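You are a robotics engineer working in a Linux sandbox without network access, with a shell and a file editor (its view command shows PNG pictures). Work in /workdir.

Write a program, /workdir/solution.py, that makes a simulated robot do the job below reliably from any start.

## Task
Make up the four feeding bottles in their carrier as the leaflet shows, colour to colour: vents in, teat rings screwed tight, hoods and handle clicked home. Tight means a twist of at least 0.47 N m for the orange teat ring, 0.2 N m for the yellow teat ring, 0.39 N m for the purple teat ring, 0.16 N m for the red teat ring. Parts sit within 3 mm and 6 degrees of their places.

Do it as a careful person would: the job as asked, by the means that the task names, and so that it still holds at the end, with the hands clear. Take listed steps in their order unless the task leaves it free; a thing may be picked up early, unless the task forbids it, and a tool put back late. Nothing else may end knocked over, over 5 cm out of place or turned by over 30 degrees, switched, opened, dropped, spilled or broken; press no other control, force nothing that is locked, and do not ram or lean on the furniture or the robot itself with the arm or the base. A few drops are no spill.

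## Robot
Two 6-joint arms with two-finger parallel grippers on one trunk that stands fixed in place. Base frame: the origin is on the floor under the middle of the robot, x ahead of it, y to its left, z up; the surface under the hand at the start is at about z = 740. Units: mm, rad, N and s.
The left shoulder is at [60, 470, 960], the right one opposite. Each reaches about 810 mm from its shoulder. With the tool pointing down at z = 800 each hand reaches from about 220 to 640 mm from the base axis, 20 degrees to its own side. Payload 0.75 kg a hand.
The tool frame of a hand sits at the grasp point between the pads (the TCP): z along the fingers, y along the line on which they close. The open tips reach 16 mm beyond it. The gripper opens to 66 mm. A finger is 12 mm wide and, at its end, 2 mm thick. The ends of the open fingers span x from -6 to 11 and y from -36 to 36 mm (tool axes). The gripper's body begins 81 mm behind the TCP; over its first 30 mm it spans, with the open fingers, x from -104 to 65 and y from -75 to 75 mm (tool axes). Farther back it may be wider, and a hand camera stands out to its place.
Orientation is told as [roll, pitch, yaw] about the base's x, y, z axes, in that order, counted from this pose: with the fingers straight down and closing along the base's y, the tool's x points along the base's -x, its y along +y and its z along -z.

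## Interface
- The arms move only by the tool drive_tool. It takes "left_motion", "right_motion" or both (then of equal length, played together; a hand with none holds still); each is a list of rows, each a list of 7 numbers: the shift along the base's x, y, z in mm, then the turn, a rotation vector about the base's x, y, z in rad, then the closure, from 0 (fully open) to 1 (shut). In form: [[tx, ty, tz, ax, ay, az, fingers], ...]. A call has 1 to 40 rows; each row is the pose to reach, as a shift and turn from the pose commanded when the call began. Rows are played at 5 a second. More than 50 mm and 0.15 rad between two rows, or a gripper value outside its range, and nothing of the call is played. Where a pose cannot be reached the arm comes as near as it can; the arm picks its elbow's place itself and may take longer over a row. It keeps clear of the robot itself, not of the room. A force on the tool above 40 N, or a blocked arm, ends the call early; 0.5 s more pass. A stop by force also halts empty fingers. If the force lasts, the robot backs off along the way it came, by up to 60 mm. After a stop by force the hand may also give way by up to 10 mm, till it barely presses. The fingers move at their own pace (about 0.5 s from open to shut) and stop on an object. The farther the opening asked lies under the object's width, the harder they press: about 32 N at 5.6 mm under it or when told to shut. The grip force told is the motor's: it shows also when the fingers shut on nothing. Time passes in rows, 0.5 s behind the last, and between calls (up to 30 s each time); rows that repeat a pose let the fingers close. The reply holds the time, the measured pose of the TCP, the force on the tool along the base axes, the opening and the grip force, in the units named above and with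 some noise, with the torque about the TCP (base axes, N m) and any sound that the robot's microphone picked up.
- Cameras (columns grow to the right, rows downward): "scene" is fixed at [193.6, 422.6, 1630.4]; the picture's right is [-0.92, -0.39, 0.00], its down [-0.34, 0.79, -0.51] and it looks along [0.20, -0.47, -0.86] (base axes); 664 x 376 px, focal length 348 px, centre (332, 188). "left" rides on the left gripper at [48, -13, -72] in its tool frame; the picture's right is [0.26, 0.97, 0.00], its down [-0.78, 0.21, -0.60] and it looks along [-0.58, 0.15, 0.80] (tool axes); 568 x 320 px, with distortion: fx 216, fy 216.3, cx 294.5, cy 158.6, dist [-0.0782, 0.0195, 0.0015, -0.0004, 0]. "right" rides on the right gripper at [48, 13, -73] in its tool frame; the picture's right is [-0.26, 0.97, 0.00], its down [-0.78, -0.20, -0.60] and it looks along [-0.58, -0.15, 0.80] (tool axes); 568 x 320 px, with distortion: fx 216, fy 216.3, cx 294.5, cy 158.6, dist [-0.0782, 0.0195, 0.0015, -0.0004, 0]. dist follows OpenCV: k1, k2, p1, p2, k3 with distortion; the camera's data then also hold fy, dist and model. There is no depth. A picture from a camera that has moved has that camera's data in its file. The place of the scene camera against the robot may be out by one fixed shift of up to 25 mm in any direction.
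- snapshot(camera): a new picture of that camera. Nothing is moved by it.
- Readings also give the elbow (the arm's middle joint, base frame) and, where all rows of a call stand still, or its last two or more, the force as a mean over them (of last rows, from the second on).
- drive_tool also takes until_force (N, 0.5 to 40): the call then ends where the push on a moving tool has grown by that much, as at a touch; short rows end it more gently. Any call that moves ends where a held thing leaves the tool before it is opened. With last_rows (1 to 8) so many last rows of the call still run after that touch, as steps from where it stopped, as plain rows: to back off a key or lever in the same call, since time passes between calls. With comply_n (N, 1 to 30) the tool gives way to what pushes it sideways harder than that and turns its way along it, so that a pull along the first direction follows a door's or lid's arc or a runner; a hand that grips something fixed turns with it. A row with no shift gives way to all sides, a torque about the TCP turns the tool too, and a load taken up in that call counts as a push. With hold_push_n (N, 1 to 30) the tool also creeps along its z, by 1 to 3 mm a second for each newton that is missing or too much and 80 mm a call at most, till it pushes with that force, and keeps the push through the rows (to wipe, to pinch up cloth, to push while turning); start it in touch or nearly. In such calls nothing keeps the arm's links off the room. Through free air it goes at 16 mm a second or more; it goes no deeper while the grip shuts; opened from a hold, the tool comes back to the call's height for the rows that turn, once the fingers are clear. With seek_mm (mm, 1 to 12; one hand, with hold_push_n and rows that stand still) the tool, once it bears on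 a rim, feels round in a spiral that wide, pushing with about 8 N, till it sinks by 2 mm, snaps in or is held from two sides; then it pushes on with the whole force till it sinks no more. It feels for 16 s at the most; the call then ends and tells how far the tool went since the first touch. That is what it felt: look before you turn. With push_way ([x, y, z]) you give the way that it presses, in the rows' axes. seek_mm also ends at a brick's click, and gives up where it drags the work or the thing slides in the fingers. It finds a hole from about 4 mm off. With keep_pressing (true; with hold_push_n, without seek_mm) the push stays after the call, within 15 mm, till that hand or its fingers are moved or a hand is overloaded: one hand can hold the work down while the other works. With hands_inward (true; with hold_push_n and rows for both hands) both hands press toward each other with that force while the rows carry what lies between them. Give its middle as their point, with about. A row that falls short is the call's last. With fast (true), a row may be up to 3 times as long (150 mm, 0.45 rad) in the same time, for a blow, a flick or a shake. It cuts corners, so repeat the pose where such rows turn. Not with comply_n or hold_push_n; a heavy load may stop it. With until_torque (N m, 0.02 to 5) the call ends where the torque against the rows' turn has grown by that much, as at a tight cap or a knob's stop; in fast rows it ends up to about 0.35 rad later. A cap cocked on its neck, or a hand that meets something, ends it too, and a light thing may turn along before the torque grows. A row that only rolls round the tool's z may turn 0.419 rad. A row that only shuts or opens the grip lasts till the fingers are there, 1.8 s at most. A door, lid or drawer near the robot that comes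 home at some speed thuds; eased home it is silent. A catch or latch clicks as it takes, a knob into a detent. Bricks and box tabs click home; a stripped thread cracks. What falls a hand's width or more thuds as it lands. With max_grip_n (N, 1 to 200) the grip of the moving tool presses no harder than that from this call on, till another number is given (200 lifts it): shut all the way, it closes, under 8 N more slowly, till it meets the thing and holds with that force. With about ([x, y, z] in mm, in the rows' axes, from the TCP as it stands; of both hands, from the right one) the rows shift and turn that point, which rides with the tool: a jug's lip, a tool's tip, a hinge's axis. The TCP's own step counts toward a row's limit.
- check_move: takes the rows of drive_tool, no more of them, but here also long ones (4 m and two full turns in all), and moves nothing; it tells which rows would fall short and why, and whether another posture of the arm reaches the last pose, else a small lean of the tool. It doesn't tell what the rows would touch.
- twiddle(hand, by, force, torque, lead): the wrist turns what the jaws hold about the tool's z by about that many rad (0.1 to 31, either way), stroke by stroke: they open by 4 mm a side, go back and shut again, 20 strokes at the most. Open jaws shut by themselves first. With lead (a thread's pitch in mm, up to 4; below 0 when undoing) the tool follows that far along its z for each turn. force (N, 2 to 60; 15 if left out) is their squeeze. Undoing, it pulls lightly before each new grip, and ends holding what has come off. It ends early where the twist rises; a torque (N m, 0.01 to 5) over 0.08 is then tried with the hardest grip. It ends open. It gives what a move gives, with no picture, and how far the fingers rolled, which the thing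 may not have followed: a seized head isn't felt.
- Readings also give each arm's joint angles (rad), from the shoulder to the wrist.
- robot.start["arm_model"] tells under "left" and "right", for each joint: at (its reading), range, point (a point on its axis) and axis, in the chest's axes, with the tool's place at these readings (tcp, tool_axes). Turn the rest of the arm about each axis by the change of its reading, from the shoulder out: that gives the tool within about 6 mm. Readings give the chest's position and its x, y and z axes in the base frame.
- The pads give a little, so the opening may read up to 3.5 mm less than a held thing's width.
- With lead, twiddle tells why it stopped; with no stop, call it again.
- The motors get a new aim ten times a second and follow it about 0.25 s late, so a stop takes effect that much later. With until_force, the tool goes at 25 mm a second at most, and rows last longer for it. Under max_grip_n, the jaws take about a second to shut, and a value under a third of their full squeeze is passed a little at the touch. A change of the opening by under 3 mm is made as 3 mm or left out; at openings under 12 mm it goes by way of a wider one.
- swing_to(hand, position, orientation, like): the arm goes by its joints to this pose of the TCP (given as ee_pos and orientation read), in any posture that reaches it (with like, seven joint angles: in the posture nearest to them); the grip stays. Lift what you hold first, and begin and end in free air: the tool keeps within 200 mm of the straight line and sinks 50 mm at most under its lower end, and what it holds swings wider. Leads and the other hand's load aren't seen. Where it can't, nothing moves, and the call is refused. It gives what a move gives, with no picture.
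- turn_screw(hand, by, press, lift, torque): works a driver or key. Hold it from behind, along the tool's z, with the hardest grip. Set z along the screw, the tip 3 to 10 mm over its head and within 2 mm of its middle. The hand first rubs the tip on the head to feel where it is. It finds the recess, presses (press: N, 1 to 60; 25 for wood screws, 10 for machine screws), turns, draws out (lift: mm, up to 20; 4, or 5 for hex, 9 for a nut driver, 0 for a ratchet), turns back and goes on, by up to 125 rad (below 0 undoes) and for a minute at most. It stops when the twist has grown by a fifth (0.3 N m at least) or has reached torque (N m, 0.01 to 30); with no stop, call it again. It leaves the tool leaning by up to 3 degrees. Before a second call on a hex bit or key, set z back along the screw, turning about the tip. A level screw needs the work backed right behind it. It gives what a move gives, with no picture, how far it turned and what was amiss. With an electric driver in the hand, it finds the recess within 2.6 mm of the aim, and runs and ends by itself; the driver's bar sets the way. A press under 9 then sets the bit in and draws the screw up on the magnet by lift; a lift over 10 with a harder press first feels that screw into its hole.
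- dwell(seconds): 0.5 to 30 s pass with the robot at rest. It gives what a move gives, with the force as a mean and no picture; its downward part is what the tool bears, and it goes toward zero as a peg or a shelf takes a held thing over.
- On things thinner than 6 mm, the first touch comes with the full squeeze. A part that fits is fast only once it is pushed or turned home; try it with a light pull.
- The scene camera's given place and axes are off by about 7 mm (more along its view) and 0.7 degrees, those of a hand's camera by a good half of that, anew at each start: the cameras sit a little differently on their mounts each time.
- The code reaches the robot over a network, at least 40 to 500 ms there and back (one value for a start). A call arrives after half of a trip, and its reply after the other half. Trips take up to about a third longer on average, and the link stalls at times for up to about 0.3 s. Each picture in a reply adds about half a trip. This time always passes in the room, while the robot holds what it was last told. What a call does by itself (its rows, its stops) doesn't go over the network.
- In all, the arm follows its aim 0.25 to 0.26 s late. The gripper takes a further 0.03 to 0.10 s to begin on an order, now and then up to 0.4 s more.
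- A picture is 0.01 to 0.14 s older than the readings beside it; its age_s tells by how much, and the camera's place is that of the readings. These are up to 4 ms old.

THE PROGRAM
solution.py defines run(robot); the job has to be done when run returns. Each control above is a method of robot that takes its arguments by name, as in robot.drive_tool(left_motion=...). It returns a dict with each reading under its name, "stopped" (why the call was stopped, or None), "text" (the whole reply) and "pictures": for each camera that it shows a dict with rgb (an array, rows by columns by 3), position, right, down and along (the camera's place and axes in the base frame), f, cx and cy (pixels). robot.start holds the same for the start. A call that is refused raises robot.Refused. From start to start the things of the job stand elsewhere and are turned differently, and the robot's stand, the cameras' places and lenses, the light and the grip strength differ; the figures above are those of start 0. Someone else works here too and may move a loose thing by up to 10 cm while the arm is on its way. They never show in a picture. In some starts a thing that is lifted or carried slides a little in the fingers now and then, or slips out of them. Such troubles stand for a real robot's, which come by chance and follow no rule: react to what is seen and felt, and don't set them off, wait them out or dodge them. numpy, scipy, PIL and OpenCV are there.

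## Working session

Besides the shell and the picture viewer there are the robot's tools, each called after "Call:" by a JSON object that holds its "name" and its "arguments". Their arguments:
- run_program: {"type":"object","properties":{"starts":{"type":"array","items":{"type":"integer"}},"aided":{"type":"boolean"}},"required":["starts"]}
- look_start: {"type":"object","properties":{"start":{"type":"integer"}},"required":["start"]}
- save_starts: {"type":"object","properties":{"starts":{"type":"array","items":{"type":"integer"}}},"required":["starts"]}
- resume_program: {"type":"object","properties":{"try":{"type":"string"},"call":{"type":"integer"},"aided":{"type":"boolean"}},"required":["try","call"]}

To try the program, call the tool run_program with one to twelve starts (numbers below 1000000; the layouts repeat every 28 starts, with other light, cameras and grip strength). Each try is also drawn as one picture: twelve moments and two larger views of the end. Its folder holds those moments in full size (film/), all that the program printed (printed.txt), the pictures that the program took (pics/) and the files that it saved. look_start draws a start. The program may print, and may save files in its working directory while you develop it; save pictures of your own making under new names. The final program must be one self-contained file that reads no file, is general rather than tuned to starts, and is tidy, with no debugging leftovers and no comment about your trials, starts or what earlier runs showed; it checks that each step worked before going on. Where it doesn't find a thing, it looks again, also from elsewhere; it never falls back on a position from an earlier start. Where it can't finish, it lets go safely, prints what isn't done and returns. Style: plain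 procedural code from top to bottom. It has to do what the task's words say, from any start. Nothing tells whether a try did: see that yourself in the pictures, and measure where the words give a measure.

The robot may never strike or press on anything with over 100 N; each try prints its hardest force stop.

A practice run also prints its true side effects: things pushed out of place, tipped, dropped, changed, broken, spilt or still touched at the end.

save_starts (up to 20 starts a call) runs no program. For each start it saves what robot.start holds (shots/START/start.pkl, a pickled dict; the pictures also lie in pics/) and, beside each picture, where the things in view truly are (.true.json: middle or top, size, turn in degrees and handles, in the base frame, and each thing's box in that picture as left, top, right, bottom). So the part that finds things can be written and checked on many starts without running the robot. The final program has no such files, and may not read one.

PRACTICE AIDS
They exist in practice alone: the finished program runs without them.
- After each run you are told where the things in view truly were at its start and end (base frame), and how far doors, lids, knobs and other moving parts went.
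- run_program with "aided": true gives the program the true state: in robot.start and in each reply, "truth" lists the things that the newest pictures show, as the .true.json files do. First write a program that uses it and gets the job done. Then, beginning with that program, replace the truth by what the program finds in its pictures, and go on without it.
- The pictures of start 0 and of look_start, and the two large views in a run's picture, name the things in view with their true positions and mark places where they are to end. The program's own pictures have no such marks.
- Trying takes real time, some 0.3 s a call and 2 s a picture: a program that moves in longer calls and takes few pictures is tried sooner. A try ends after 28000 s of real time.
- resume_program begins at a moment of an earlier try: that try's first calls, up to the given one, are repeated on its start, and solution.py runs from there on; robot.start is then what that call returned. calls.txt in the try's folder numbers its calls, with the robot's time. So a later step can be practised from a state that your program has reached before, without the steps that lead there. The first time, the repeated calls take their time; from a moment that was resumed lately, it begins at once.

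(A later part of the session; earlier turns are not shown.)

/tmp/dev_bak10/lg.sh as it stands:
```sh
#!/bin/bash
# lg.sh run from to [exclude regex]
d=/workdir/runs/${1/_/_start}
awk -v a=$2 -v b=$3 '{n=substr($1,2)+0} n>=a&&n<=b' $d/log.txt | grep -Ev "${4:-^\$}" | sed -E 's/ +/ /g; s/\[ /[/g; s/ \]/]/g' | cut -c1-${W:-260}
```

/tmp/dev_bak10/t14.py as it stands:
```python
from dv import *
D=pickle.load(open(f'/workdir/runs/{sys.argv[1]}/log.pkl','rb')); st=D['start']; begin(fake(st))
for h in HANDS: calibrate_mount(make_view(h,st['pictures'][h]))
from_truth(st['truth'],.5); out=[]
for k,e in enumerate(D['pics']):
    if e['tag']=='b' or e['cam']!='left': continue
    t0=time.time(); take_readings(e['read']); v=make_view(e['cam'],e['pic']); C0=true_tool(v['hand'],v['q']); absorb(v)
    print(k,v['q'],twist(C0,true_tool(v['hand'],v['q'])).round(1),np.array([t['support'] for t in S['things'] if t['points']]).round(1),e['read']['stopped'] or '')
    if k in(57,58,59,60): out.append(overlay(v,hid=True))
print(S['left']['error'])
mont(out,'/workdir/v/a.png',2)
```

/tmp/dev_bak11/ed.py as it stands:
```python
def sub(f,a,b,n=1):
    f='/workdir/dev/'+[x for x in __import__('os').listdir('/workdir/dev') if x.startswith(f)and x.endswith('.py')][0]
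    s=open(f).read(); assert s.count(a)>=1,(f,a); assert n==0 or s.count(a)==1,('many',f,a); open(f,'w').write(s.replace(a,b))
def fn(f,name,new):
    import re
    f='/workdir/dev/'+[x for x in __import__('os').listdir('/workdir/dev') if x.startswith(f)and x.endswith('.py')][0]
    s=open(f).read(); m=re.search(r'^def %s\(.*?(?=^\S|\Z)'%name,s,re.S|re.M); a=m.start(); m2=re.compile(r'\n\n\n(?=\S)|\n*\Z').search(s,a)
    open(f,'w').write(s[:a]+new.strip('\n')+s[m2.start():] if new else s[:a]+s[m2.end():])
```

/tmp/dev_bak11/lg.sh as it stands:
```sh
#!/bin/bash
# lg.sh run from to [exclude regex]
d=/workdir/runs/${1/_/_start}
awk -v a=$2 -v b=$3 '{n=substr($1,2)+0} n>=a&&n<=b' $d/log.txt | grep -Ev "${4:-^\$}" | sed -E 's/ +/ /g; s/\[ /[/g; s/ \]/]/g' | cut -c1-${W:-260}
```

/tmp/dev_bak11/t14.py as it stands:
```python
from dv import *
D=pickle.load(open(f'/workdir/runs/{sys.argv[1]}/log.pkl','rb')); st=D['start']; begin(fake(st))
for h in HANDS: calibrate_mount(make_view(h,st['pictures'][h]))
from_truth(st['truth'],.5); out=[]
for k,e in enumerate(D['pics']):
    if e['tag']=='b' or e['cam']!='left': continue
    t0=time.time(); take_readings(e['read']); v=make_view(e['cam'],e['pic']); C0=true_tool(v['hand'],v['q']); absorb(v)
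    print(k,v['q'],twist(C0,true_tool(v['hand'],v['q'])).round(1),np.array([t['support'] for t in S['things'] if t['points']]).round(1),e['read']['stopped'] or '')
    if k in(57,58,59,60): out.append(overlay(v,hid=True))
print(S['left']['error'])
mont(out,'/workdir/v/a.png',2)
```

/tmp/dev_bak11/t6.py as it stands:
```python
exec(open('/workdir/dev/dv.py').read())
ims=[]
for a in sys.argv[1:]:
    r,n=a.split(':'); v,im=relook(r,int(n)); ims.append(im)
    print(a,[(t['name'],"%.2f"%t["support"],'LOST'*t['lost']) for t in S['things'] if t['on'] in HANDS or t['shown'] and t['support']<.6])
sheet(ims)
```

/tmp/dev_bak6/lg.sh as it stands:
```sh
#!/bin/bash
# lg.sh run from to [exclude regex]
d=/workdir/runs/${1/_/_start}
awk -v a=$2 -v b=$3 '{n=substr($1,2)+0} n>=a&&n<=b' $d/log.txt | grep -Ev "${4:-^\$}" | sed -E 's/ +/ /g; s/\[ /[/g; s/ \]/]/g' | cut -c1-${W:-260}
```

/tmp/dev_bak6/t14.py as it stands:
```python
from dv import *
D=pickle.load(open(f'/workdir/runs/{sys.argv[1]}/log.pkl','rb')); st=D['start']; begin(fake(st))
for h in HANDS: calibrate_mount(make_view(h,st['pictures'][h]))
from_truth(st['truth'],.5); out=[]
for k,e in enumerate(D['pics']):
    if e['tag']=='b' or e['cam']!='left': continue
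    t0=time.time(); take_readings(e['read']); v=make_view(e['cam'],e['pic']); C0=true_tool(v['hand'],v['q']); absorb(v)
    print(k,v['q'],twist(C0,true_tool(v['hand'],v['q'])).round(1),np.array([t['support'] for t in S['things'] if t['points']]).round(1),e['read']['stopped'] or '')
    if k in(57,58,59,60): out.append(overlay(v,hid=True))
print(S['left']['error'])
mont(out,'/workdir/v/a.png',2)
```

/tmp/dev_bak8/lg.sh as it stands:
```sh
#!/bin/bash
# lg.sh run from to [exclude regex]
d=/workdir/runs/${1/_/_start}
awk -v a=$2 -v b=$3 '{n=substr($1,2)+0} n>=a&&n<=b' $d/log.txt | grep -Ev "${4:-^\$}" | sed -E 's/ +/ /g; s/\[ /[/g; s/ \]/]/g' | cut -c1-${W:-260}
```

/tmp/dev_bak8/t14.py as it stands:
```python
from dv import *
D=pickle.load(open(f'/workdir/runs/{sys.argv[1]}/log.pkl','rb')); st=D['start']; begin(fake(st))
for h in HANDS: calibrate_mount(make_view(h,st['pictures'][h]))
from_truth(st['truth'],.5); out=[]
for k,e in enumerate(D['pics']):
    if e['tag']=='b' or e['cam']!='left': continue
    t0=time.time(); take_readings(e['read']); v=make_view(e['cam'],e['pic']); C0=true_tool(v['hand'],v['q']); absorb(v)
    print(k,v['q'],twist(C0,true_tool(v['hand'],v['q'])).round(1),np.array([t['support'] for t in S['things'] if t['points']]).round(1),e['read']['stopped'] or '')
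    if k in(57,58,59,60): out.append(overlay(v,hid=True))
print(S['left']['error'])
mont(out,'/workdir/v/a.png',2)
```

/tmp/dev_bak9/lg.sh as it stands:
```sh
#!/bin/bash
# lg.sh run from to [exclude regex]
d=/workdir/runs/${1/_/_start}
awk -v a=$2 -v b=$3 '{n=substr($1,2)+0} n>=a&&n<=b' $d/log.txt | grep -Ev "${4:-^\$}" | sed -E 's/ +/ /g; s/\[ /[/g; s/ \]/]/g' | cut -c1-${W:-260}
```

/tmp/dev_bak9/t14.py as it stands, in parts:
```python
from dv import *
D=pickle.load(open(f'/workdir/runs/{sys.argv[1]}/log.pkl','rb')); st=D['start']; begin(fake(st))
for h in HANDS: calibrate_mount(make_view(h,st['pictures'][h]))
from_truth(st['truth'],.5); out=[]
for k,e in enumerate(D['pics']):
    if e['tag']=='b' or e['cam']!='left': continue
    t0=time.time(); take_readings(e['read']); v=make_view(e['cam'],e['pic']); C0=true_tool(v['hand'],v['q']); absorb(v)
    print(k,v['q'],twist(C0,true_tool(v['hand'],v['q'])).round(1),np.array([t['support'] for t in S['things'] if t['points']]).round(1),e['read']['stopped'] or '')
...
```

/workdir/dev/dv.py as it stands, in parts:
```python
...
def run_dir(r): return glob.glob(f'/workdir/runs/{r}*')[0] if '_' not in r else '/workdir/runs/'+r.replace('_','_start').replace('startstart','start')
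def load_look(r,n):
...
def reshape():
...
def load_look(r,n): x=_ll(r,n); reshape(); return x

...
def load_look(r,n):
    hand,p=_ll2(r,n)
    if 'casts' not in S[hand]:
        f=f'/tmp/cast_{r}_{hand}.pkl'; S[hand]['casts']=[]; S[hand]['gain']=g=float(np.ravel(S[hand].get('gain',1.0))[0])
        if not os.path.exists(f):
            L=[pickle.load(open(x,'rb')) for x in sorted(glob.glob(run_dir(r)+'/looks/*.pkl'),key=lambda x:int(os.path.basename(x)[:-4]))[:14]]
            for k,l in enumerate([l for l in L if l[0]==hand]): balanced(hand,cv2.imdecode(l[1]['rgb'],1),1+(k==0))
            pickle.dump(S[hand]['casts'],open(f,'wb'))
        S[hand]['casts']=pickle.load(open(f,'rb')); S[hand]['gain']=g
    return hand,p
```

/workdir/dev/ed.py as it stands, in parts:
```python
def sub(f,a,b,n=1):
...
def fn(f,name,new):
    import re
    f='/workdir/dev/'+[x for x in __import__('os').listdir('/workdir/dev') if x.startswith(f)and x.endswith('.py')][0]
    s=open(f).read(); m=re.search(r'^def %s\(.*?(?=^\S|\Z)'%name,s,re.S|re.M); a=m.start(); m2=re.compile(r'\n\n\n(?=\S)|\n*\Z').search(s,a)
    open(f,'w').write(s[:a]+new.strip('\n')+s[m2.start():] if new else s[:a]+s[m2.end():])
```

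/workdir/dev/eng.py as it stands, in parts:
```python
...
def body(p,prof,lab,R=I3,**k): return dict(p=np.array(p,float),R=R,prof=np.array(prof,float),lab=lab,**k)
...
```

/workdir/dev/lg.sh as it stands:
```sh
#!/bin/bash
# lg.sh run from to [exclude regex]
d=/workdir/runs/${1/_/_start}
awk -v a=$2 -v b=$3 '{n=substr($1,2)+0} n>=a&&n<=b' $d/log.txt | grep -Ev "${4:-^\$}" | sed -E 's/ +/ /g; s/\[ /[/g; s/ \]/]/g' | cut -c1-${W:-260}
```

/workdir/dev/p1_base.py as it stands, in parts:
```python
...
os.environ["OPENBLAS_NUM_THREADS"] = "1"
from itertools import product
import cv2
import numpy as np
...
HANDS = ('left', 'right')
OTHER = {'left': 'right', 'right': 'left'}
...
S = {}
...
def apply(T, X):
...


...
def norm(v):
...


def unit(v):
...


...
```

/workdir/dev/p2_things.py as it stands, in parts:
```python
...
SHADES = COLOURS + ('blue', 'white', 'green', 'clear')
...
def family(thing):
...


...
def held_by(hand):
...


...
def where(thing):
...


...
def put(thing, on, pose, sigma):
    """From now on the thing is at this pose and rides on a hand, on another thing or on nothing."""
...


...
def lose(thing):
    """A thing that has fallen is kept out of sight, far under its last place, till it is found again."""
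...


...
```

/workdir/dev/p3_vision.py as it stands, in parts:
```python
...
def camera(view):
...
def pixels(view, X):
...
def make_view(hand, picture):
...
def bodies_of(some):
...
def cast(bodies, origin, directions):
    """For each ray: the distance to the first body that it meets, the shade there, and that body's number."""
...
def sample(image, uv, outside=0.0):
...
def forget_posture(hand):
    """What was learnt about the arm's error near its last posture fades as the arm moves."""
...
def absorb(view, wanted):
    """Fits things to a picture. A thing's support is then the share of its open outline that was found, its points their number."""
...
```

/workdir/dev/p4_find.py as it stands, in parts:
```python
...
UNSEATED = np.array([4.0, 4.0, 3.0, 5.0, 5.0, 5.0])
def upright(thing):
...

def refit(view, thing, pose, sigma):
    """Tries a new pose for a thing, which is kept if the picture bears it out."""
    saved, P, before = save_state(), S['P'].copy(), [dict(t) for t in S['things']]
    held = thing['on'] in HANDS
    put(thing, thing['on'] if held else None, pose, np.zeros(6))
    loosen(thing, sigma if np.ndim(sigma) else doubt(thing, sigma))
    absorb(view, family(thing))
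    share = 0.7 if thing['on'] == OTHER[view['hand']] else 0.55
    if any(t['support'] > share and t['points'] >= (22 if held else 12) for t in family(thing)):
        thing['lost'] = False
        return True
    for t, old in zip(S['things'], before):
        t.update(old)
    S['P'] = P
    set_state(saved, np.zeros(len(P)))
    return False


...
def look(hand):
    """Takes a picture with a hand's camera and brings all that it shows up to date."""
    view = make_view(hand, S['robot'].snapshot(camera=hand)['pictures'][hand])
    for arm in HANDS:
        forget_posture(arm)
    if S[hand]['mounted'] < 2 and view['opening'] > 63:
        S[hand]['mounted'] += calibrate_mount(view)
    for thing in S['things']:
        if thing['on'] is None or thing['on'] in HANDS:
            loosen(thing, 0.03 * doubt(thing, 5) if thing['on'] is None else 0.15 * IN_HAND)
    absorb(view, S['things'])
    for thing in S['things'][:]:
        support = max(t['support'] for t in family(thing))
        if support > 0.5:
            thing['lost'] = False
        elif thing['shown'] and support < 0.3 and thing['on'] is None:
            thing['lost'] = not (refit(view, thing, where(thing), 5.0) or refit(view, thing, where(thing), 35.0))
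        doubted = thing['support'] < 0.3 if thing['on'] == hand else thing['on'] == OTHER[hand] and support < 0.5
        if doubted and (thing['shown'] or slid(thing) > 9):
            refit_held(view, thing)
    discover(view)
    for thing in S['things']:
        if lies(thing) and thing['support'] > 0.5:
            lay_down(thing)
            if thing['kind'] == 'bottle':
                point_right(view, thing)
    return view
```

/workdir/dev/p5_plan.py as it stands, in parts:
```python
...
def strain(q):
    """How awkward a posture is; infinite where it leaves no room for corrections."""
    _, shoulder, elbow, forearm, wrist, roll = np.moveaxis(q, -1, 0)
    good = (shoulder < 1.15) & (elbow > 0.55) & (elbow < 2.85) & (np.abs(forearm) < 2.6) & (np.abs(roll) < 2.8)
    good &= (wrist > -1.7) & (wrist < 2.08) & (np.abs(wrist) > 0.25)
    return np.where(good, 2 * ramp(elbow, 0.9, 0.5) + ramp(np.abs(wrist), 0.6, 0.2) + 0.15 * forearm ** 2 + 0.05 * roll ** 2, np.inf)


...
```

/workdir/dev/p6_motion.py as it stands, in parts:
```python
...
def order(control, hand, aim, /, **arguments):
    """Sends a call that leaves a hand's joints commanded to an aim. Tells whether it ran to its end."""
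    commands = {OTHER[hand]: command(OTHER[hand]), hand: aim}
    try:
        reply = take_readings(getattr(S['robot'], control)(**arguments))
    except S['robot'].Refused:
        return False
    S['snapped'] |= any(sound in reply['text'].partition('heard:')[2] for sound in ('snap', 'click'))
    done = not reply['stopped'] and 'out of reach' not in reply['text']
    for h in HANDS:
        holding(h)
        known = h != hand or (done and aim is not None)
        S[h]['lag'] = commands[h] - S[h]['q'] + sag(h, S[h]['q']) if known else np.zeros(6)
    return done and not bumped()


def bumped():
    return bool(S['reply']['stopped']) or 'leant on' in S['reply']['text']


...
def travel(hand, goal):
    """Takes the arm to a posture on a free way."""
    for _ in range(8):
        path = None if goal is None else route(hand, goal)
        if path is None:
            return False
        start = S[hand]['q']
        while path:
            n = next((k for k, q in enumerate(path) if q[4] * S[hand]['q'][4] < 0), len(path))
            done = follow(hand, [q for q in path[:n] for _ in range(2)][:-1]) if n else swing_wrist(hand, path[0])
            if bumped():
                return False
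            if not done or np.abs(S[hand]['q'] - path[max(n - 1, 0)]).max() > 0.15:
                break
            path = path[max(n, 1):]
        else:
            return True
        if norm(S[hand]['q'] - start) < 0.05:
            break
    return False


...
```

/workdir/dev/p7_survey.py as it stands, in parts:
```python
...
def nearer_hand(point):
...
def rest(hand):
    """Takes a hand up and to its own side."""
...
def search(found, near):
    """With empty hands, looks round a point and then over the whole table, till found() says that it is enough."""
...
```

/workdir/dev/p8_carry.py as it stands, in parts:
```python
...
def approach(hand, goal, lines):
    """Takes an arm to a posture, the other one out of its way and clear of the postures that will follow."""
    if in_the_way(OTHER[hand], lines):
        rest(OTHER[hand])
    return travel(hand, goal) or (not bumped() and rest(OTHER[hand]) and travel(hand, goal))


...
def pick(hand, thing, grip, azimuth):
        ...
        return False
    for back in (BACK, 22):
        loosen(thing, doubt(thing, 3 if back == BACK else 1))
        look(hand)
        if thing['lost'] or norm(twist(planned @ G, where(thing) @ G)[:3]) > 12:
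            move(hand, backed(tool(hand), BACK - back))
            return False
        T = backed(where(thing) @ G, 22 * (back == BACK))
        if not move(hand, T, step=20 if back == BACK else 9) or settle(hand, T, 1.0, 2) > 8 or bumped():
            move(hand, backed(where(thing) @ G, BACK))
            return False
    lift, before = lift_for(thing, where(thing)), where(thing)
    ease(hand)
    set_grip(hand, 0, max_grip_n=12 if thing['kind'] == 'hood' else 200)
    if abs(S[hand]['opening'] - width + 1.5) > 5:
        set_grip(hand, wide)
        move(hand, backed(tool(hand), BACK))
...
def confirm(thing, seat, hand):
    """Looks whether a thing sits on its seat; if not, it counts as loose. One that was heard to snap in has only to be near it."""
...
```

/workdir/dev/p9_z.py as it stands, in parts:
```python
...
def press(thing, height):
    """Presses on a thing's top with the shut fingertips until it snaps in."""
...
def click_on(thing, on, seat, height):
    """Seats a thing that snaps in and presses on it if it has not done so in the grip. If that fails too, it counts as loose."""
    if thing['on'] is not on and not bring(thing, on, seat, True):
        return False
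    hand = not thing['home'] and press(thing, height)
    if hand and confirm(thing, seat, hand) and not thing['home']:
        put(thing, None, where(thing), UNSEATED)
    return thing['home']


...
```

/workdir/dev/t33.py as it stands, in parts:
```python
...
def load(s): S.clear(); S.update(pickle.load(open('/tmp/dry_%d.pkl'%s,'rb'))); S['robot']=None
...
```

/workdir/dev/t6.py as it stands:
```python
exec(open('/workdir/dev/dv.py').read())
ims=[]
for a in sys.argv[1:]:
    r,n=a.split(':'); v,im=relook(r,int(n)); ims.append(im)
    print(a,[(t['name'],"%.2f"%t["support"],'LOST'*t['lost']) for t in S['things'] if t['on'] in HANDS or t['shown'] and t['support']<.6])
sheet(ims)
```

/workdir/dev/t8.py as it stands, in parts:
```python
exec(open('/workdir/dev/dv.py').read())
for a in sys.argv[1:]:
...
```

```bash
cd /workdir/dev; cat > t12.py <<'E'
import pickle,numpy as np,json
np.set_printoptions(precision=2,suppress=True)
for n in (137,105,127,120,128,118,104,158,152):
    st=pickle.load(open(f'/workdir/shots/{n}/start.pkl','rb')); p=st['pictures']['scene']; print(n,np.array(p['position']),np.array(p['along']),st['chest position'])
E
python3 t12.py; W=200 ./lg.sh 043_137 850 900 | head -30; grep -h "leant" -r ../runs/*/log.txt ../runs/*/printed.txt 2>/dev/null | sed 's/^\[[0-9 ]*\]//' | sed 's/[0-9]\+ N/N/' | sed 's/^ *//' | sort | uniq -c; cat ../runs/043_start137/printed.txt | tail -20 | cut -c1-300
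```

```text
137 [-181.4  437.1 1377.7] [ 0.62 -0.52 -0.58] [-0.1, -0.1, 960.0]
105 [-414.3 -694.6 2221.9] [ 0.45  0.43 -0.79] [0.1, -0.0, 960.1]
127 [ 203.5  296.5 1718.3] [ 0.19 -0.27 -0.94] [-0.0, 0.0, 960.1]
120 [ -40.1 -678.9 1819.6] [ 0.28  0.56 -0.78] [0.0, -0.0, 960.0]
128 [ -465.6 -1152.7  1867.9] [ 0.46  0.67 -0.58] [-0.2, -0.1, 960.0]
118 [ 161.  -702.  1364.6] [ 0.36  0.71 -0.61] [-0.0, 0.1, 960.0]
104 [ 223.   502.3 1671.4] [ 0.21 -0.46 -0.86] [0.1, -0.1, 959.9]
158 [ -321.1 -1085.3  1917.8] [ 0.43  0.61 -0.67] [0.1, -0.2, 959.9]
152 [-144.1 -774.5 1819.3] [ 0.35  0.58 -0.74] [-0.1, 0.2, 959.9]
[850 1463] !! drive the left upper arm leant on something, up to 9 N
[850 1463] travel FAILED right [1. 0.7 0.9 0.2 1.2 2.5]
[850 1463] approach FAILED right [1. 0.7 0.9 0.2 1.2 2.5] arr
[850 1463] place FAILED
[850 1463] place right purple ring [0. 0. 14.] True
[851 1466] !! drive the left upper arm leant on something, up to 8 N
[851 1466] travel FAILED right [1. 0.7 0.9 0.2 1.2 2.5]
[851 1466] approach FAILED right [1. 0.7 0.9 0.2 1.2 2.5] arr
[851 1466] place FAILED
[851 1466] put_down right
[852 1466] look r 0.2s ok8 pH*7(1,0,0|-2)
[852 1466] place right None [345.8 -204.6 744.]
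[853 1473] !! drive the left upper arm leant on something, up to 10 N
[853 1473] travel FAILED right [0.7 0.6 1.7 0.1 1.2 0.2]
[853 1473] approach FAILED right [0.7 0.6 1.7 0.1 1.2 0.2] arr
[853 1473] place FAILED
[853 1473] place right None [345.5 -270.6 744.]
[854 1474] !! drive the left upper arm leant on something, up to 10 N
[854 1474] travel FAILED right [0.6 0.5 1.9 0.1 1.1 0.1]
[854 1474] approach FAILED right [0.6 0.5 1.9 0.1 1.1 0.1] arr
[854 1474] place FAILED
[854 1474] place right None [345.2 -336.6 744.]
      1 !! drive the left forearm leant on something, up to N
     22 !! drive the left upper arm leant on something, up to N
      3 !! drive the right wrist leant on something, up to N
      1 !! drive the right wrist leant on something, up to N hardest press of base, trunk or arm so far: 41 N stopped in row 4 (right hand): the arm was blocked (hand on something outside); the commanded pose is now the measured one
ABORT
```

```bash
cd /workdir/dev; W=200 ./lg.sh 043_105 0 60 'settle|lower|shut'; python3 t6.py 043_105:6 043_105:18 043_105:36 043_105:50
```

```text
[2 2] look r 1.1s ok7 rR8(111,113,0|0) oH8(-1,-2,0|0)
[4 6] look r 0.8s ok10 rR7(110,114,1|0) C9(-2,1,0|0)
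[6 10] look r 0.6s ok10 rR7(110,113,1|0) rH3
[8 13] look r 0.6s ok4 rR0(111,113,1|0)
[10 16] look r 0.4s ok7 rR5(110,112,1|0)
[12 19] look r 0.3s ok10 rR8(110,113,1|0)
[14 21] look l 1.1s ok7 rR0(111,112,1|0) V3 V9(2,-1,-1|-1)
[16 25] look l 0.8s ok8 rR2(111,112,1|0)
[18 29] look l 0.6s ok14 rR7(114,82,1|0) rH!0 V4
[20 32] look l 0.5s ok8 rR4(114,86,1|0) rH!0
[22 35] look l 0.3s ok9 rR1(114,86,1|0) rH!0
[24 38] look l 0.3s ok10 rR0(114,86,1|0) rH!0 V3
[26 40] look r 0.5s ok10 rR7(111,112,1|0)
[28 43] look r 0.3s ok10 rR6(111,112,1|0)
[30 46] look r 0.4s ok10 rR8(110,112,1|0)
[32 49] look r 0.2s ok6 rR0(110,111,1|0)
[34 51] look r 0.2s ok9 rR5(110,112,1|0) V3
[36 54] look r 0.3s ok9 rR7(110,112,1|0) rH4
[36 54] put_down left
[36 54] put_down right
[36 54] seat_bottle purple bottle
[36 54] grip h106 tilt 10 flip 0
[36 54] pick left purple bottle 3 65
[38 58] look l 0.2s ok4 rR0(110,111,1|0)
[40 60] look l 0.2s ok4 rR0(110,111,1|0)
[46 67] look l 0.2s ok4 rR0(110,111,1|0) pB*7(0,1,0|0)
[46 67] place left carrier [-45. -45. 6.] False
[49 72] look l 0.3s ok4 rR0(110,112,1|0) pB*7(-1,2,0|1)
[50 72] look r 0.2s ok4 rR0(110,112,1|0) rH0(-110,-112,-1|0) pB*8(-1,2,1|1)
[54 77] look l 0.2s ok4 rR0(110,112,1|0) rH0(-110,-112,-1|0) pB*6(0,1,1|-1)
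[55 77] look r 0.2s ok4 rR0(110,112,1|0) pB*9(0,1,1|-1)
[59 81] look l 0.2s ok4 rR0(110,112,1|0) pB*6(-1,1,1|0)
[60 81] look r 0.3s ok4 rR0(110,112,1|0) rH0(-110,-112,-1|0) pB*9(-1,1,1|-1)
043_105:6 [('red hood', '0.38', '')]
043_105:18 [('red hood', '0.00', 'LOST'), ('vent', '0.40', '')]
043_105:36 [('red hood', '0.42', '')]
043_105:50 [('purple bottle', '0.85', '')]
```

View /workdir/runs/043_start105/film.png

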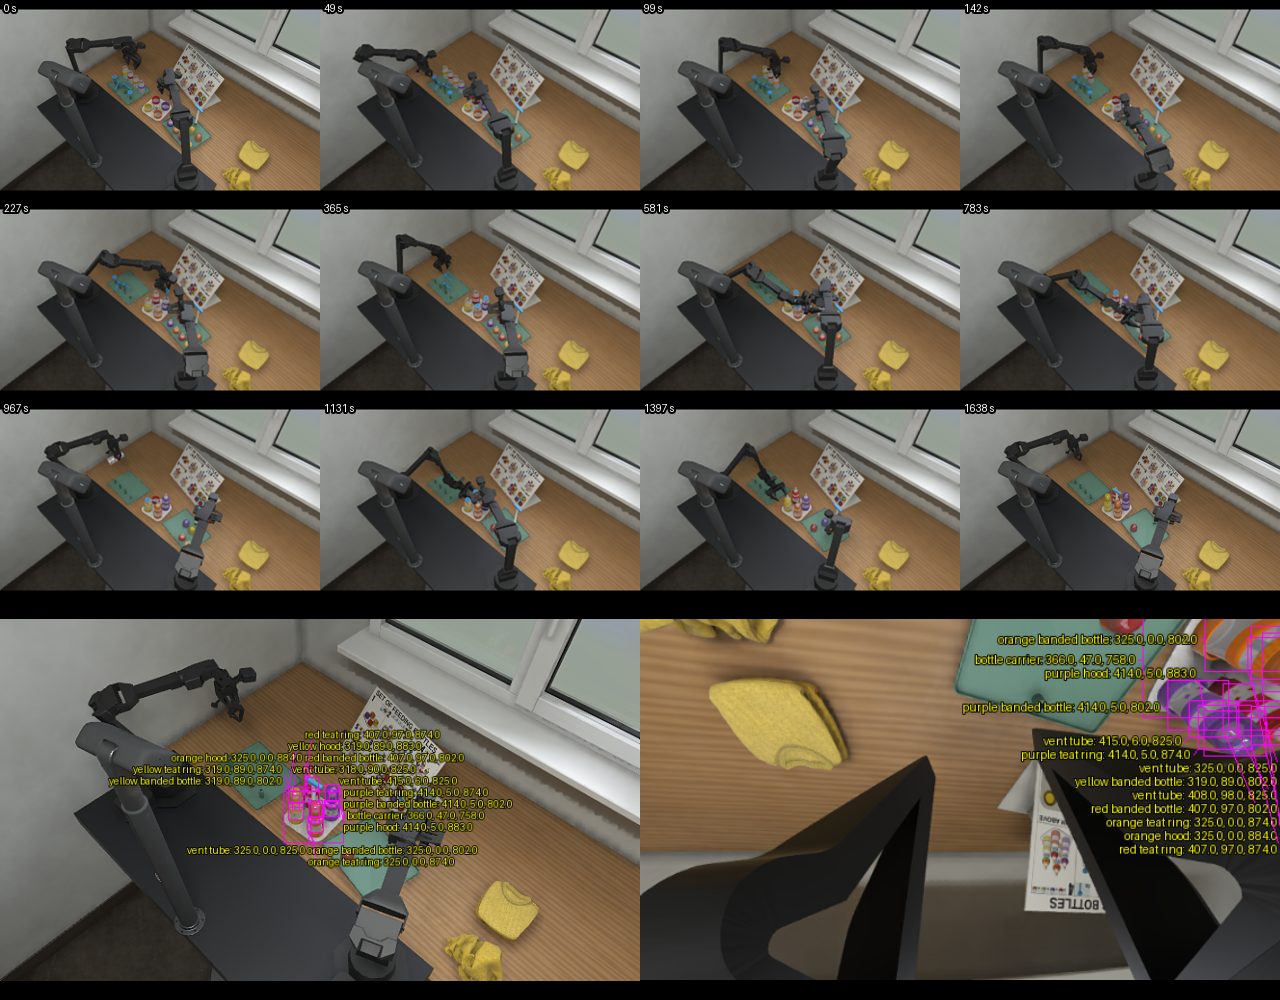

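```bash
cd /workdir/dev; python3 t6.py 043_105:2 043_105:4 043_105:6 043_105:12 043_105:26 043_105:36
```

```text
043_105:2 []
043_105:4 []
043_105:6 [('red hood', '0.38', '')]
043_105:12 [('red hood', '0.52', '')]
043_105:26 []
043_105:36 [('red hood', '0.42', '')]
```

View /workdir/v/a.png

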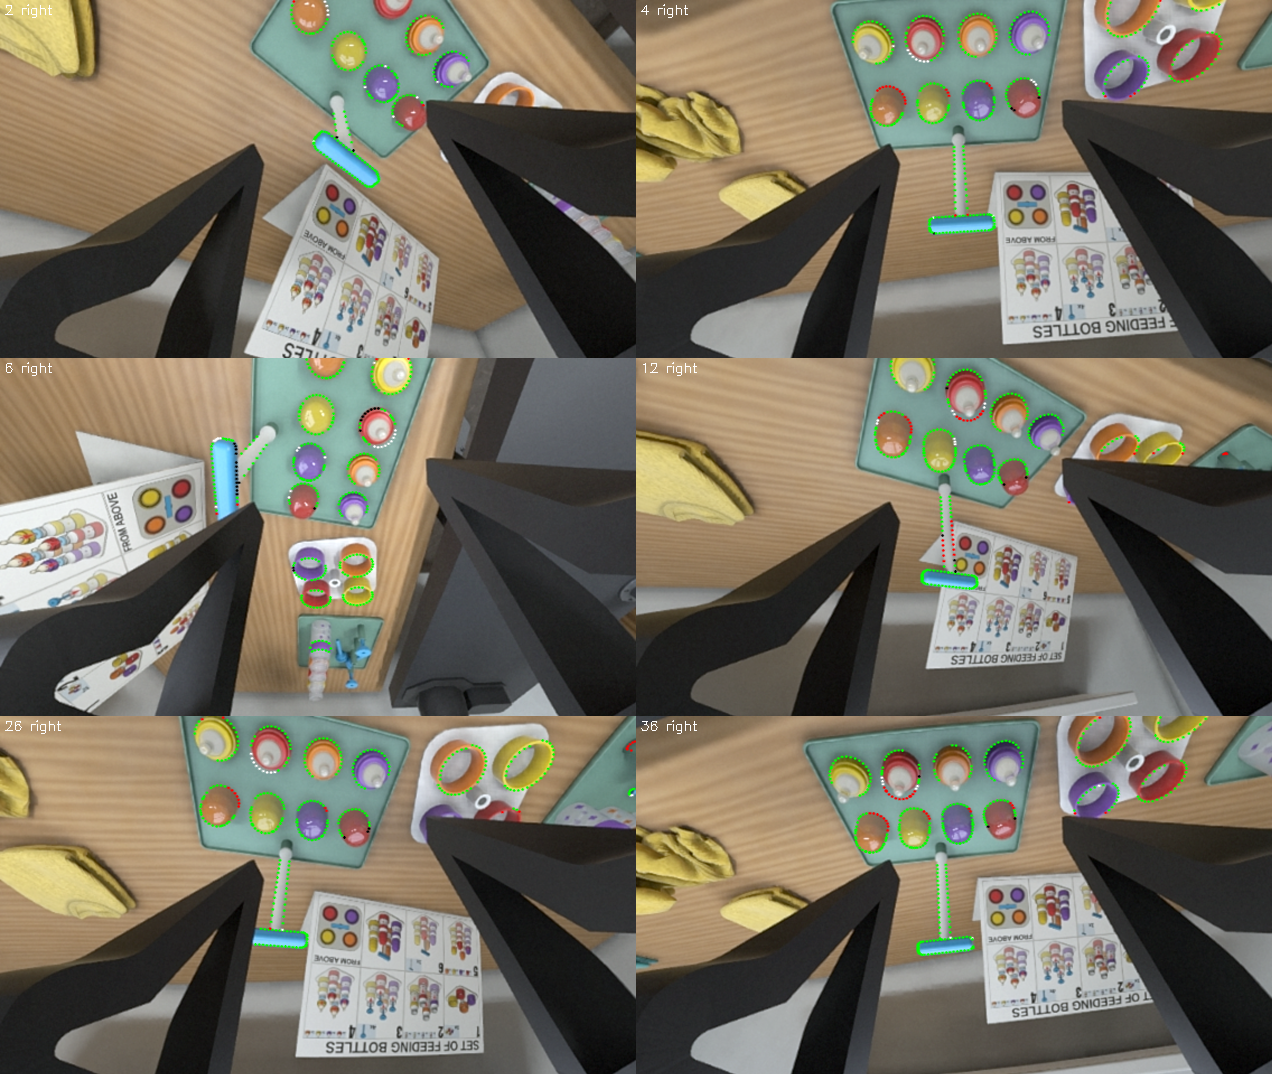

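```bash
cd /workdir/dev; cat > t13.py <<'E'
exec(open('/workdir/dev/dv.py').read())
def tint(view,thing):
    C=camera(view)[:3,3]
    X=apply(where(thing),np.mgrid[-5:6:5,-5:6:5,28:37:4].reshape(3,-1).T)
    bodies=bodies_of(S['things'])
    d=X-C; d/=np.linalg.norm(d,axis=1,keepdims=True)
    own=np.array([b[0] is thing for b in bodies]+[False])[cast(bodies,C,d)[2]]
    uv=pixels(view,X); ok=own&(sample(view['hidden'],uv,1.0)<.3)
    return ok.mean(),sample(view['maps'][SHADES.index(thing['colour'])],uv)[ok].mean() if ok.any() else 0,norm(X[0]-C)
rows=[]
runs=sorted(glob.glob('/workdir/runs/043_*')+glob.glob('/workdir/runs/038_*'))[int(sys.argv[1])::2]
for d in runs:
    r=os.path.basename(d).replace('_start','_')
    ns=sorted(int(os.path.basename(x)[:-4]) for x in glob.glob(d+'/looks/*.pkl'))
    for n in ns[1:14]+ns[14::9]:
        hand,p=load_look(r,n); v=make_view(hand,p)
        for a in HANDS: forget_posture(a)
        absorb(v,S['things'])
        for t in S['things']:
            if t['kind'] in('ring','hood') and t['on'] is None and not t['lost'] and t['support']>.3:
                rows.append((r,n,t['kind'],t['colour'],t['support'],t['shown'],*tint(v,t)))
pickle.dump(rows,open(f'/tmp/tint{sys.argv[1]}.pkl','wb'))
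E
(python3 t13.py 0 & python3 t13.py 1; wait); python3 - <<'E'
import pickle,numpy as np
R=pickle.load(open('/tmp/tint0.pkl','rb'))+pickle.load(open('/tmp/tint1.pkl','rb'))
R=[r for r in R if r[6]>.8]
for k in('ring','hood'):
  for c in('red','orange','yellow','purple'):
    v=np.array([r[7] for r in R if r[2]==k and r[3]==c and not(r[0]=='043_105' and c=='red')]); print(k,c,len(v),np.percentile(v,[0,1,5,25,50,75,95,99,100]).round(2))
print([(r[1],r[2],round(r[7],2)) for r in R if r[0]=='043_105' and r[3]=='red'])
print([(r[0],r[1],r[2],r[3],round(r[4],1),round(r[7],2),int(r[8])) for r in R if not(r[0]=='043_105' and r[3]=='red') and (r[7]>.4 if r[2]=='ring' else r[7]<.5)][:40])
E
```

```text
ring red 153 [0.   0.   0.   0.   0.   0.   0.   0.04 0.06]
ring orange 177 [0.   0.   0.   0.   0.   0.   0.01 0.03 0.1 ]
ring yellow 126 [0.   0.   0.   0.   0.   0.   0.   0.01 0.04]
ring purple 203 [0.   0.   0.   0.   0.   0.   0.   0.02 0.04]
hood red 274 [0.52 0.63 0.77 0.93 0.99 1.   1.   1.   1.  ]
hood orange 180 [0.59 0.68 0.81 0.95 0.98 1.   1.   1.   1.  ]
hood yellow 224 [0.64 0.68 0.76 0.94 0.99 1.   1.   1.   1.  ]
hood purple 244 [0.75 0.81 0.86 0.98 1.   1.   1.   1.   1.  ]
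[(4, 'ring', np.float32(0.7)), (6, 'ring', np.float32(0.93)), (6, 'hood', np.float32(0.0)), (10, 'ring', np.float32(0.8)), (12, 'ring', np.float32(0.95)), (12, 'hood', np.float32(0.0)), (20, 'ring', np.float32(0.66)), (28, 'ring', np.float32(0.7)), (28, 'hood', np.float32(0.0)), (30, 'ring', np.float32(0.69)), (30, 'hood', np.float32(0.0)), (85, 'ring', np.float32(0.84)), (148, 'ring', np.float32(0.95))]
[]
```

```bash
cd /workdir/dev; sed -e "s/for n in ns\[1:14\]+ns\[14::9\]/for n in ns[-70::2]/" -e "s/t\['kind'\] in('ring','hood') and t\['on'\] is None/t['kind'] in('ring','hood') and isinstance(t['on'],dict) and not riders(t)/" t13.py > t14.py; (python3 t14.py 0 & python3 t14.py 1; wait); python3 - <<'E'
import pickle,numpy as np
R=pickle.load(open('/tmp/tint0.pkl','rb'))+pickle.load(open('/tmp/tint1.pkl','rb'))
R=[r for r in R if r[6]>.8]
for k in('ring','hood'):
  for c in('red','orange','yellow','purple'):
    v=np.array([r[7] for r in R if r[2]==k and r[3]==c and not(r[0]=='043_105' and c=='red')]); print(k,c,len(v),np.percentile(v,[0,1,5,25,50,75,95,99,100]).round(2))
print([(r[1],r[2],round(float(r[7]),2)) for r in R if r[0]=='043_105' and r[3]=='red'])
print([(r[0],r[1],r[2],r[3],round(float(r[4]),1),round(float(r[7]),2),int(r[8])) for r in R if not(r[0]=='043_105' and r[3]=='red') and (r[7]>.4 if r[2]=='ring' else r[7]<.4)][:30])
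E
```

```text
ring red 164 [0.   0.   0.   0.   0.   0.   0.07 0.16 0.31]
ring orange 145 [0.   0.   0.   0.   0.   0.   0.8  0.94 0.96]
ring yellow 150 [0.   0.   0.   0.   0.   0.   0.35 0.82 0.96]
ring purple 169 [0.   0.   0.   0.   0.   0.   0.9  0.97 1.  ]
hood red 119 [0.59 0.63 0.8  0.9  0.95 0.98 1.   1.   1.  ]
hood orange 162 [0.57 0.68 0.77 0.91 0.98 1.   1.   1.   1.  ]
hood yellow 123 [0.64 0.76 0.83 0.92 0.96 0.99 1.   1.   1.  ]
hood purple 108 [0.44 0.55 0.85 0.95 0.98 1.   1.   1.   1.  ]
[]
[('038_55', 678, 'ring', 'purple', 0.6, 0.9, 120), ('038_55', 690, 'ring', 'purple', 0.8, 0.9, 120), ('038_55', 700, 'ring', 'purple', 0.9, 0.63, 159), ('038_57', 642, 'ring', 'purple', 0.4, 0.8, 118), ('038_82', 621, 'ring', 'orange', 0.8, 0.65, 167), ('038_82', 681, 'ring', 'purple', 0.4, 0.9, 118), ('038_90', 614, 'ring', 'purple', 0.6, 0.72, 122), ('038_90', 636, 'ring', 'purple', 0.4, 0.96, 118), ('038_90', 641, 'ring', 'purple', 0.4, 0.96, 118), ('038_90', 651, 'ring', 'purple', 0.7, 0.64, 158), ('043_104', 701, 'ring', 'purple', 0.8, 0.75, 133), ('043_104', 723, 'ring', 'purple', 0.5, 0.96, 131), ('043_104', 728, 'ring', 'purple', 0.5, 0.96, 131), ('043_104', 738, 'ring', 'purple', 0.8, 0.58, 174), ('043_118', 593, 'ring', 'orange', 0.5, 0.85, 122), ('043_118', 601, 'ring', 'orange', 0.6, 0.81, 166), ('043_127', 597, 'ring', 'orange', 0.7, 0.91, 129), ('043_127', 621, 'ring', 'orange', 0.5, 0.96, 125), ('043_127', 626, 'ring', 'orange', 0.5, 0.96, 124), ('043_127', 636, 'ring', 'orange', 0.9, 0.59, 167), ('043_137', 659, 'ring', 'orange', 0.7, 0.85, 121), ('043_137', 719, 'ring', 'purple', 0.5, 0.97, 125), ('043_137', 741, 'ring', 'purple', 0.5, 0.96, 122), ('043_137', 746, 'ring', 'purple', 0.4, 0.96, 122), ('043_137', 756, 'ring', 'purple', 0.7, 0.7, 165),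 ('043_158', 661, 'ring', 'orange', 0.6, 0.77, 113), ('043_158', 741, 'ring', 'yellow', 0.7, 0.46, 115), ('043_68', 698, 'ring', 'orange', 0.6, 0.85, 124), ('038_56', 667, 'ring', 'yellow', 0.6, 0.74, 109), ('038_67', 596, 'ring', 'yellow', 0.4, 0.78, 124)]
```

```bash
cd /workdir/dev; python3 t6.py 038_55:678 043_127:621 043_137:719 043_137:756
```

```text
038_55:678 [('purple ring', '0.55', ''), ('purple bottle', '0.67', '')]
043_127:621 [('orange ring', '0.50', ''), ('yellow ring', '0.59', ''), ('orange bottle', '0.67', '')]
043_137:719 [('purple ring', '0.52', ''), ('purple bottle', '0.67', '')]
043_137:756 []
```

View /workdir/v/a.png

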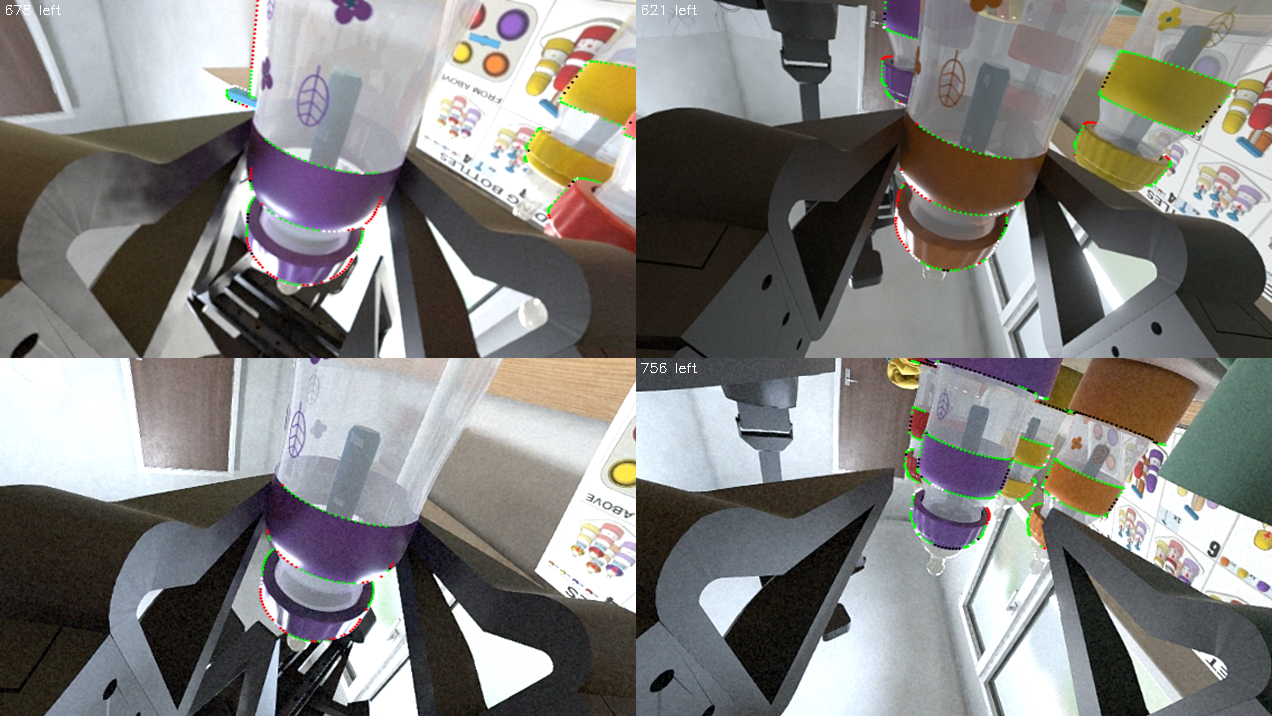

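```bash
cd /workdir/dev; cp -r /workdir/dev /tmp/dev_bak12 2>/dev/null; cat > e1.py <<'E'
from ed import *
sub('p4','''def refit(view, thing, pose, sigma):''','''def mistaken(view, thing):
    """A ring and a hood have much the same outline, but only the ring is pale in its middle."""
    loose = thing['kind'] == 'ring' and thing['on'] is None or thing['kind'] == 'hood' and thing['on'] not in HANDS and not thing['home']
    if not (loose and upright(thing) and thing['support'] > 0.3):
        return False
    bodies, eye = bodies_of(S['things']), camera(view)[:3, 3]
    X = apply(where(thing), np.mgrid[-5:6:5, -5:6:5, 28:37:4].reshape(3, -1).T)
    _, shades, owner = cast(bodies, eye, np.array([unit(point - eye) for point in X]))
    uv, shade = pixels(view, X), SHADES.index(thing['colour'])
    plain = np.array([body[0] is thing for body in bodies] + [False])[owner] & (sample(view['hidden'], uv, 1.0) < 0.3)
    return plain.mean() > 0.7 and abs((sample(view['maps'][shade], uv) - 0.7 * (shades == shade))[plain].mean()) > 0.45


def refit(view, thing, pose, sigma):''')
sub('p4','''(22 if held else 12) for t in family(thing)):''','''(22 if held else 12) for t in family(thing)) and not mistaken(view, thing):''')
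sub('p4','''        if support > 0.5:
            thing['lost'] = False
''','''        if mistaken(view, thing):
            lose(thing)
        elif support > 0.5:
            thing['lost'] = False
''')
sub('p6','''    return done and not bumped()


def bumped():
    return bool(S['reply']['stopped']) or 'leant on' in S['reply']['text']
''','''    if leans(OTHER[hand]) and not (leans(hand) or held_by(OTHER[hand])):
        rest(OTHER[hand])
        S['reply'] = reply
    return done and not bumped(hand)


def leans(hand):
    return bool(re.search('the %s [a-z ]+ leant on' % hand, S['reply']['text']))


def bumped(hand):
    return bool(S['reply']['stopped']) or leans(hand)
''')
sub('p6','if bumped():','if bumped(hand):')
sub('p8','(not bumped() and','(not bumped(hand) and')
sub('p8','> 8 or bumped():','> 8 or bumped(hand):')
sub('p1','from itertools import product\n','import re\nfrom itertools import product\n')
sub('p5','good = (shoulder < 1.15) &','good = (shoulder > -0.48) & (shoulder < 1.15) &')
sub('p9_z','''    hand = not thing['home'] and press(thing, height)
    if hand and confirm(thing, seat, hand) and not thing['home']:
        put(thing, None, where(thing), UNSEATED)
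    return thing['home']''','''    if not thing['home']:
        hand = press(thing, height) or nearer_hand(where(thing)[:3, 3])
        if confirm(thing, seat, hand) and not thing['home']:
            put(thing, None, where(thing), UNSEATED)
    return thing['home']''')
E
python3 e1.py; grep -n "bumped" p*.py; cat dryall.sh; cat rpall.sh; sed -n 1,200p rp.py 2>/dev/null | head -70
```

```text
p6_motion.py:93:    return done and not bumped(hand)
p6_motion.py:100:def bumped(hand):
p6_motion.py:177:            if bumped(hand):
p8_carry.py:104:    return travel(hand, goal) or (not bumped(hand) and rest(OTHER[hand]) and travel(hand, goal))
p8_carry.py:131:        if not move(hand, T, step=20 if back == BACK else 9) or settle(hand, T, 1.0, 2) > 8 or bumped(hand):
#!/bin/bash
cd /workdir/dev; echo "$@" | tr ' ' '\n' | xargs -P2 -I{} sh -c 'python3 dry.py {} > /tmp/dry_{}.txt 2>&1'
for s in "$@"; do cat /tmp/dry_$s.txt | sed -E "s/^ +([a-z]Bo:[lr]106[^ ]* ){4}/   /; s/[a-z]Bo:l106[^ ]* ~ [a-z]Bo:l74.88 [a-z]Ri:r7.0 ~ [a-z]Bo:l106[^ ]*/LONG/g; s/[a-z]Bo:l74.88 [a-z]Ri:r7.0/SHORT/g; s/'//g" | cut -c1-${W:-500}; done
#!/bin/bash
cd /workdir/dev; tag=$1; shift; echo "$@" | tr ' ' '\n' | xargs -P2 -I{} python3 replay.py $tag {}
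```

```bash
cd /workdir/dev; cat replay.py; cat > t15.py <<'E'
exec(open('/workdir/dev/dv.py').read())
r=sys.argv[1]; ns=sorted(int(os.path.basename(x)[:-4]) for x in glob.glob(run_dir(r)+'/looks/*.pkl'))[:int(sys.argv[2])]
for k,n in enumerate(ns):
    hand,p,before,truth=pickle.load(open(f'{run_dir(r)}/looks/{n}.pkl','rb')); p['rgb']=cv2.imdecode(p['rgb'],1); B=pickle.loads(before)
    if k==0: S.clear(); S.update(B)
    for h in HANDS: S[h]['q']=B[h]['q']; S[h]['opening']=B[h]['opening']
    S['robot']=types.SimpleNamespace(snapshot=lambda camera:dict(pictures={camera:p}))
    look(hand); print(n,hand,[(t['name'],where(t)[:3,3].round(),round(float(t['support']),1),t['lost']) for t in S['things'] if t['colour']=='red' and t['kind']!='bottle'])
E
python3 t15.py 043_105 12
```

```text
# replay.py tag run... : replays all looks, saves per-thing results
exec(open('/workdir/dev/dv.py').read())
TRUE={'carrier':('bottle carrier',18),'bottle':('banded',56),'ring':('teat ring',28.5),'hood':('hood',24),'vent':('vent',37.2),'handle':('handle',97)}
def err(t):
    if t['kind'] not in TRUE: return np.nan
    key,h=TRUE[t['kind']]; T=where(t); c=apply(T,(0,0,h))
    cand=[u for u in S['robot'].truth or [] if key in u['name'] and (t['colour'] is None or t['colour'] in u['name'])]
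    if not cand: return np.nan
    u=min(cand,key=lambda u:norm(c-u['centre'])); return max(norm(c-u['centre']),abs(np.degrees(angle(T[:3,2],UP))-u['tilt']))
EV=[]; _refit=refit
def refit(view,thing,pose,sigma):
    e0=err(thing); sup=thing['support']; r=_refit(view,thing,pose,sigma)
    n=0
    if r:
        for t,points,normal,inner in expected_edges(view,family(thing)):
            uv=pixels(view,apply(where(t),points)); f,good,free=find_edges(view,uv,normal,inner,2); n+=(good&(np.linalg.norm(f-uv,axis=1)<1)).sum()
    EV.append((S['robot'].n,view['hand'],thing['name'],thing['on'] if not isinstance(thing['on'],dict) else 'seat',sys._getframe(1).f_code.co_name,r,int(n),sup,thing['support'],e0,err(thing)))
    return r
for r in sys.argv[2:]:
    out=[]; EV.clear(); keep={h:{} for h in HANDS}; rays_={}
    for n in sorted(int(os.path.basename(f)[:-4]) for f in glob.glob(run_dir(r)+'/looks/*.pkl')):
        hand,p=load_look(r,n); S[hand].update(keep[hand])
        look(hand); keep[hand]={k:S[hand][k] for k in ('rays','casts','gain') if k in S[hand]}
        out+=[(n,hand,t['name'],t['state'].start,t['on'] if not isinstance(t['on'],dict) else 'seat',bool(t['shown']),float(t['support']),t['lost'],err(t)) for t in S['things']]
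    pickle.dump((out,list(EV)),open(f'/tmp/rp_{sys.argv[1]}_{r}.pkl','wb'))
2 right [('red ring', array([ 421., -132.,  744.]), 0.8, False)]
4 right [('red ring', array([ 307., -241.,  744.]), 0.9, False), ('red hood', array([ 416., -127.,  744.]), 0.9, False)]
6 right [('red ring', array([ 308., -241.,  744.]), 0.9, False), ('red hood', array([ 416., -126.,  744.]), 0.9, False)]
8 right [('red ring', array([ 308., -241.,  744.]), 0.0, False), ('red hood', array([ 417., -128.,  744.]), 0.0, False)]
10 right [('red ring', array([ 308., -241.,  744.]), 0.0, False), ('red hood', array([ 416., -127.,  744.]), 0.8, False)]
12 right [('red ring', array([ 307., -241.,  744.]), 0.9, False), ('red hood', array([ 416., -128.,  744.]), 0.9, False)]
14 left [('red ring', array([ 310., -244.,  744.]), 0.0, False), ('red hood', array([ 420., -132.,  744.]), 0.0, False)]
16 left [('red ring', array([ 310., -244.,  744.]), 0.0, False), ('red hood', array([ 420., -132.,  744.]), 0.5, False)]
18 left [('red ring', array([ 310., -245.,  744.]), 0.7, False), ('red hood', array([ 420., -132.,  744.]), 0.7, False)]
20 left [('red ring', array([ 310., -245.,  744.]), 0.8, False), ('red hood', array([ 419., -132.,  744.]), 0.7, False)]
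22 left [('red ring', array([ 310., -245.,  744.]), 0.8, False), ('red hood', array([ 419., -133.,  744.]), 0.7, False)]
24 left [('red ring', array([ 310., -245.,  744.]), 0.0, False), ('red hood', array([ 419., -133.,  744.]), 0.0, False)]
```

```bash
cd /workdir/dev; cat > t16.py <<'E'
exec(open('/workdir/dev/dv.py').read())
runs=sorted(glob.glob('/workdir/runs/043_*')+glob.glob('/workdir/runs/038_*'))[int(sys.argv[1])::2]
tot=0
for d in runs:
    r=os.path.basename(d).replace('_start','_')
    ns=sorted(int(os.path.basename(x)[:-4]) for x in glob.glob(d+'/looks/*.pkl'))
    for n in ns[3::5]:
        hand,p=load_look(r,n); v=make_view(hand,p)
        for a in HANDS: forget_posture(a)
        absorb(v,S['things']); tot+=1
        m=[t['name'] for t in S['things'] if mistaken(v,t)]
        if m: print(r,n,m)
print(tot)
E
(python3 t16.py 0 & python3 t16.py 1; wait)
```

```text
043_105 28 ['red ring', 'red hood']
043_105 86 ['red ring']
043_105 188 ['red ring']
552
548
```

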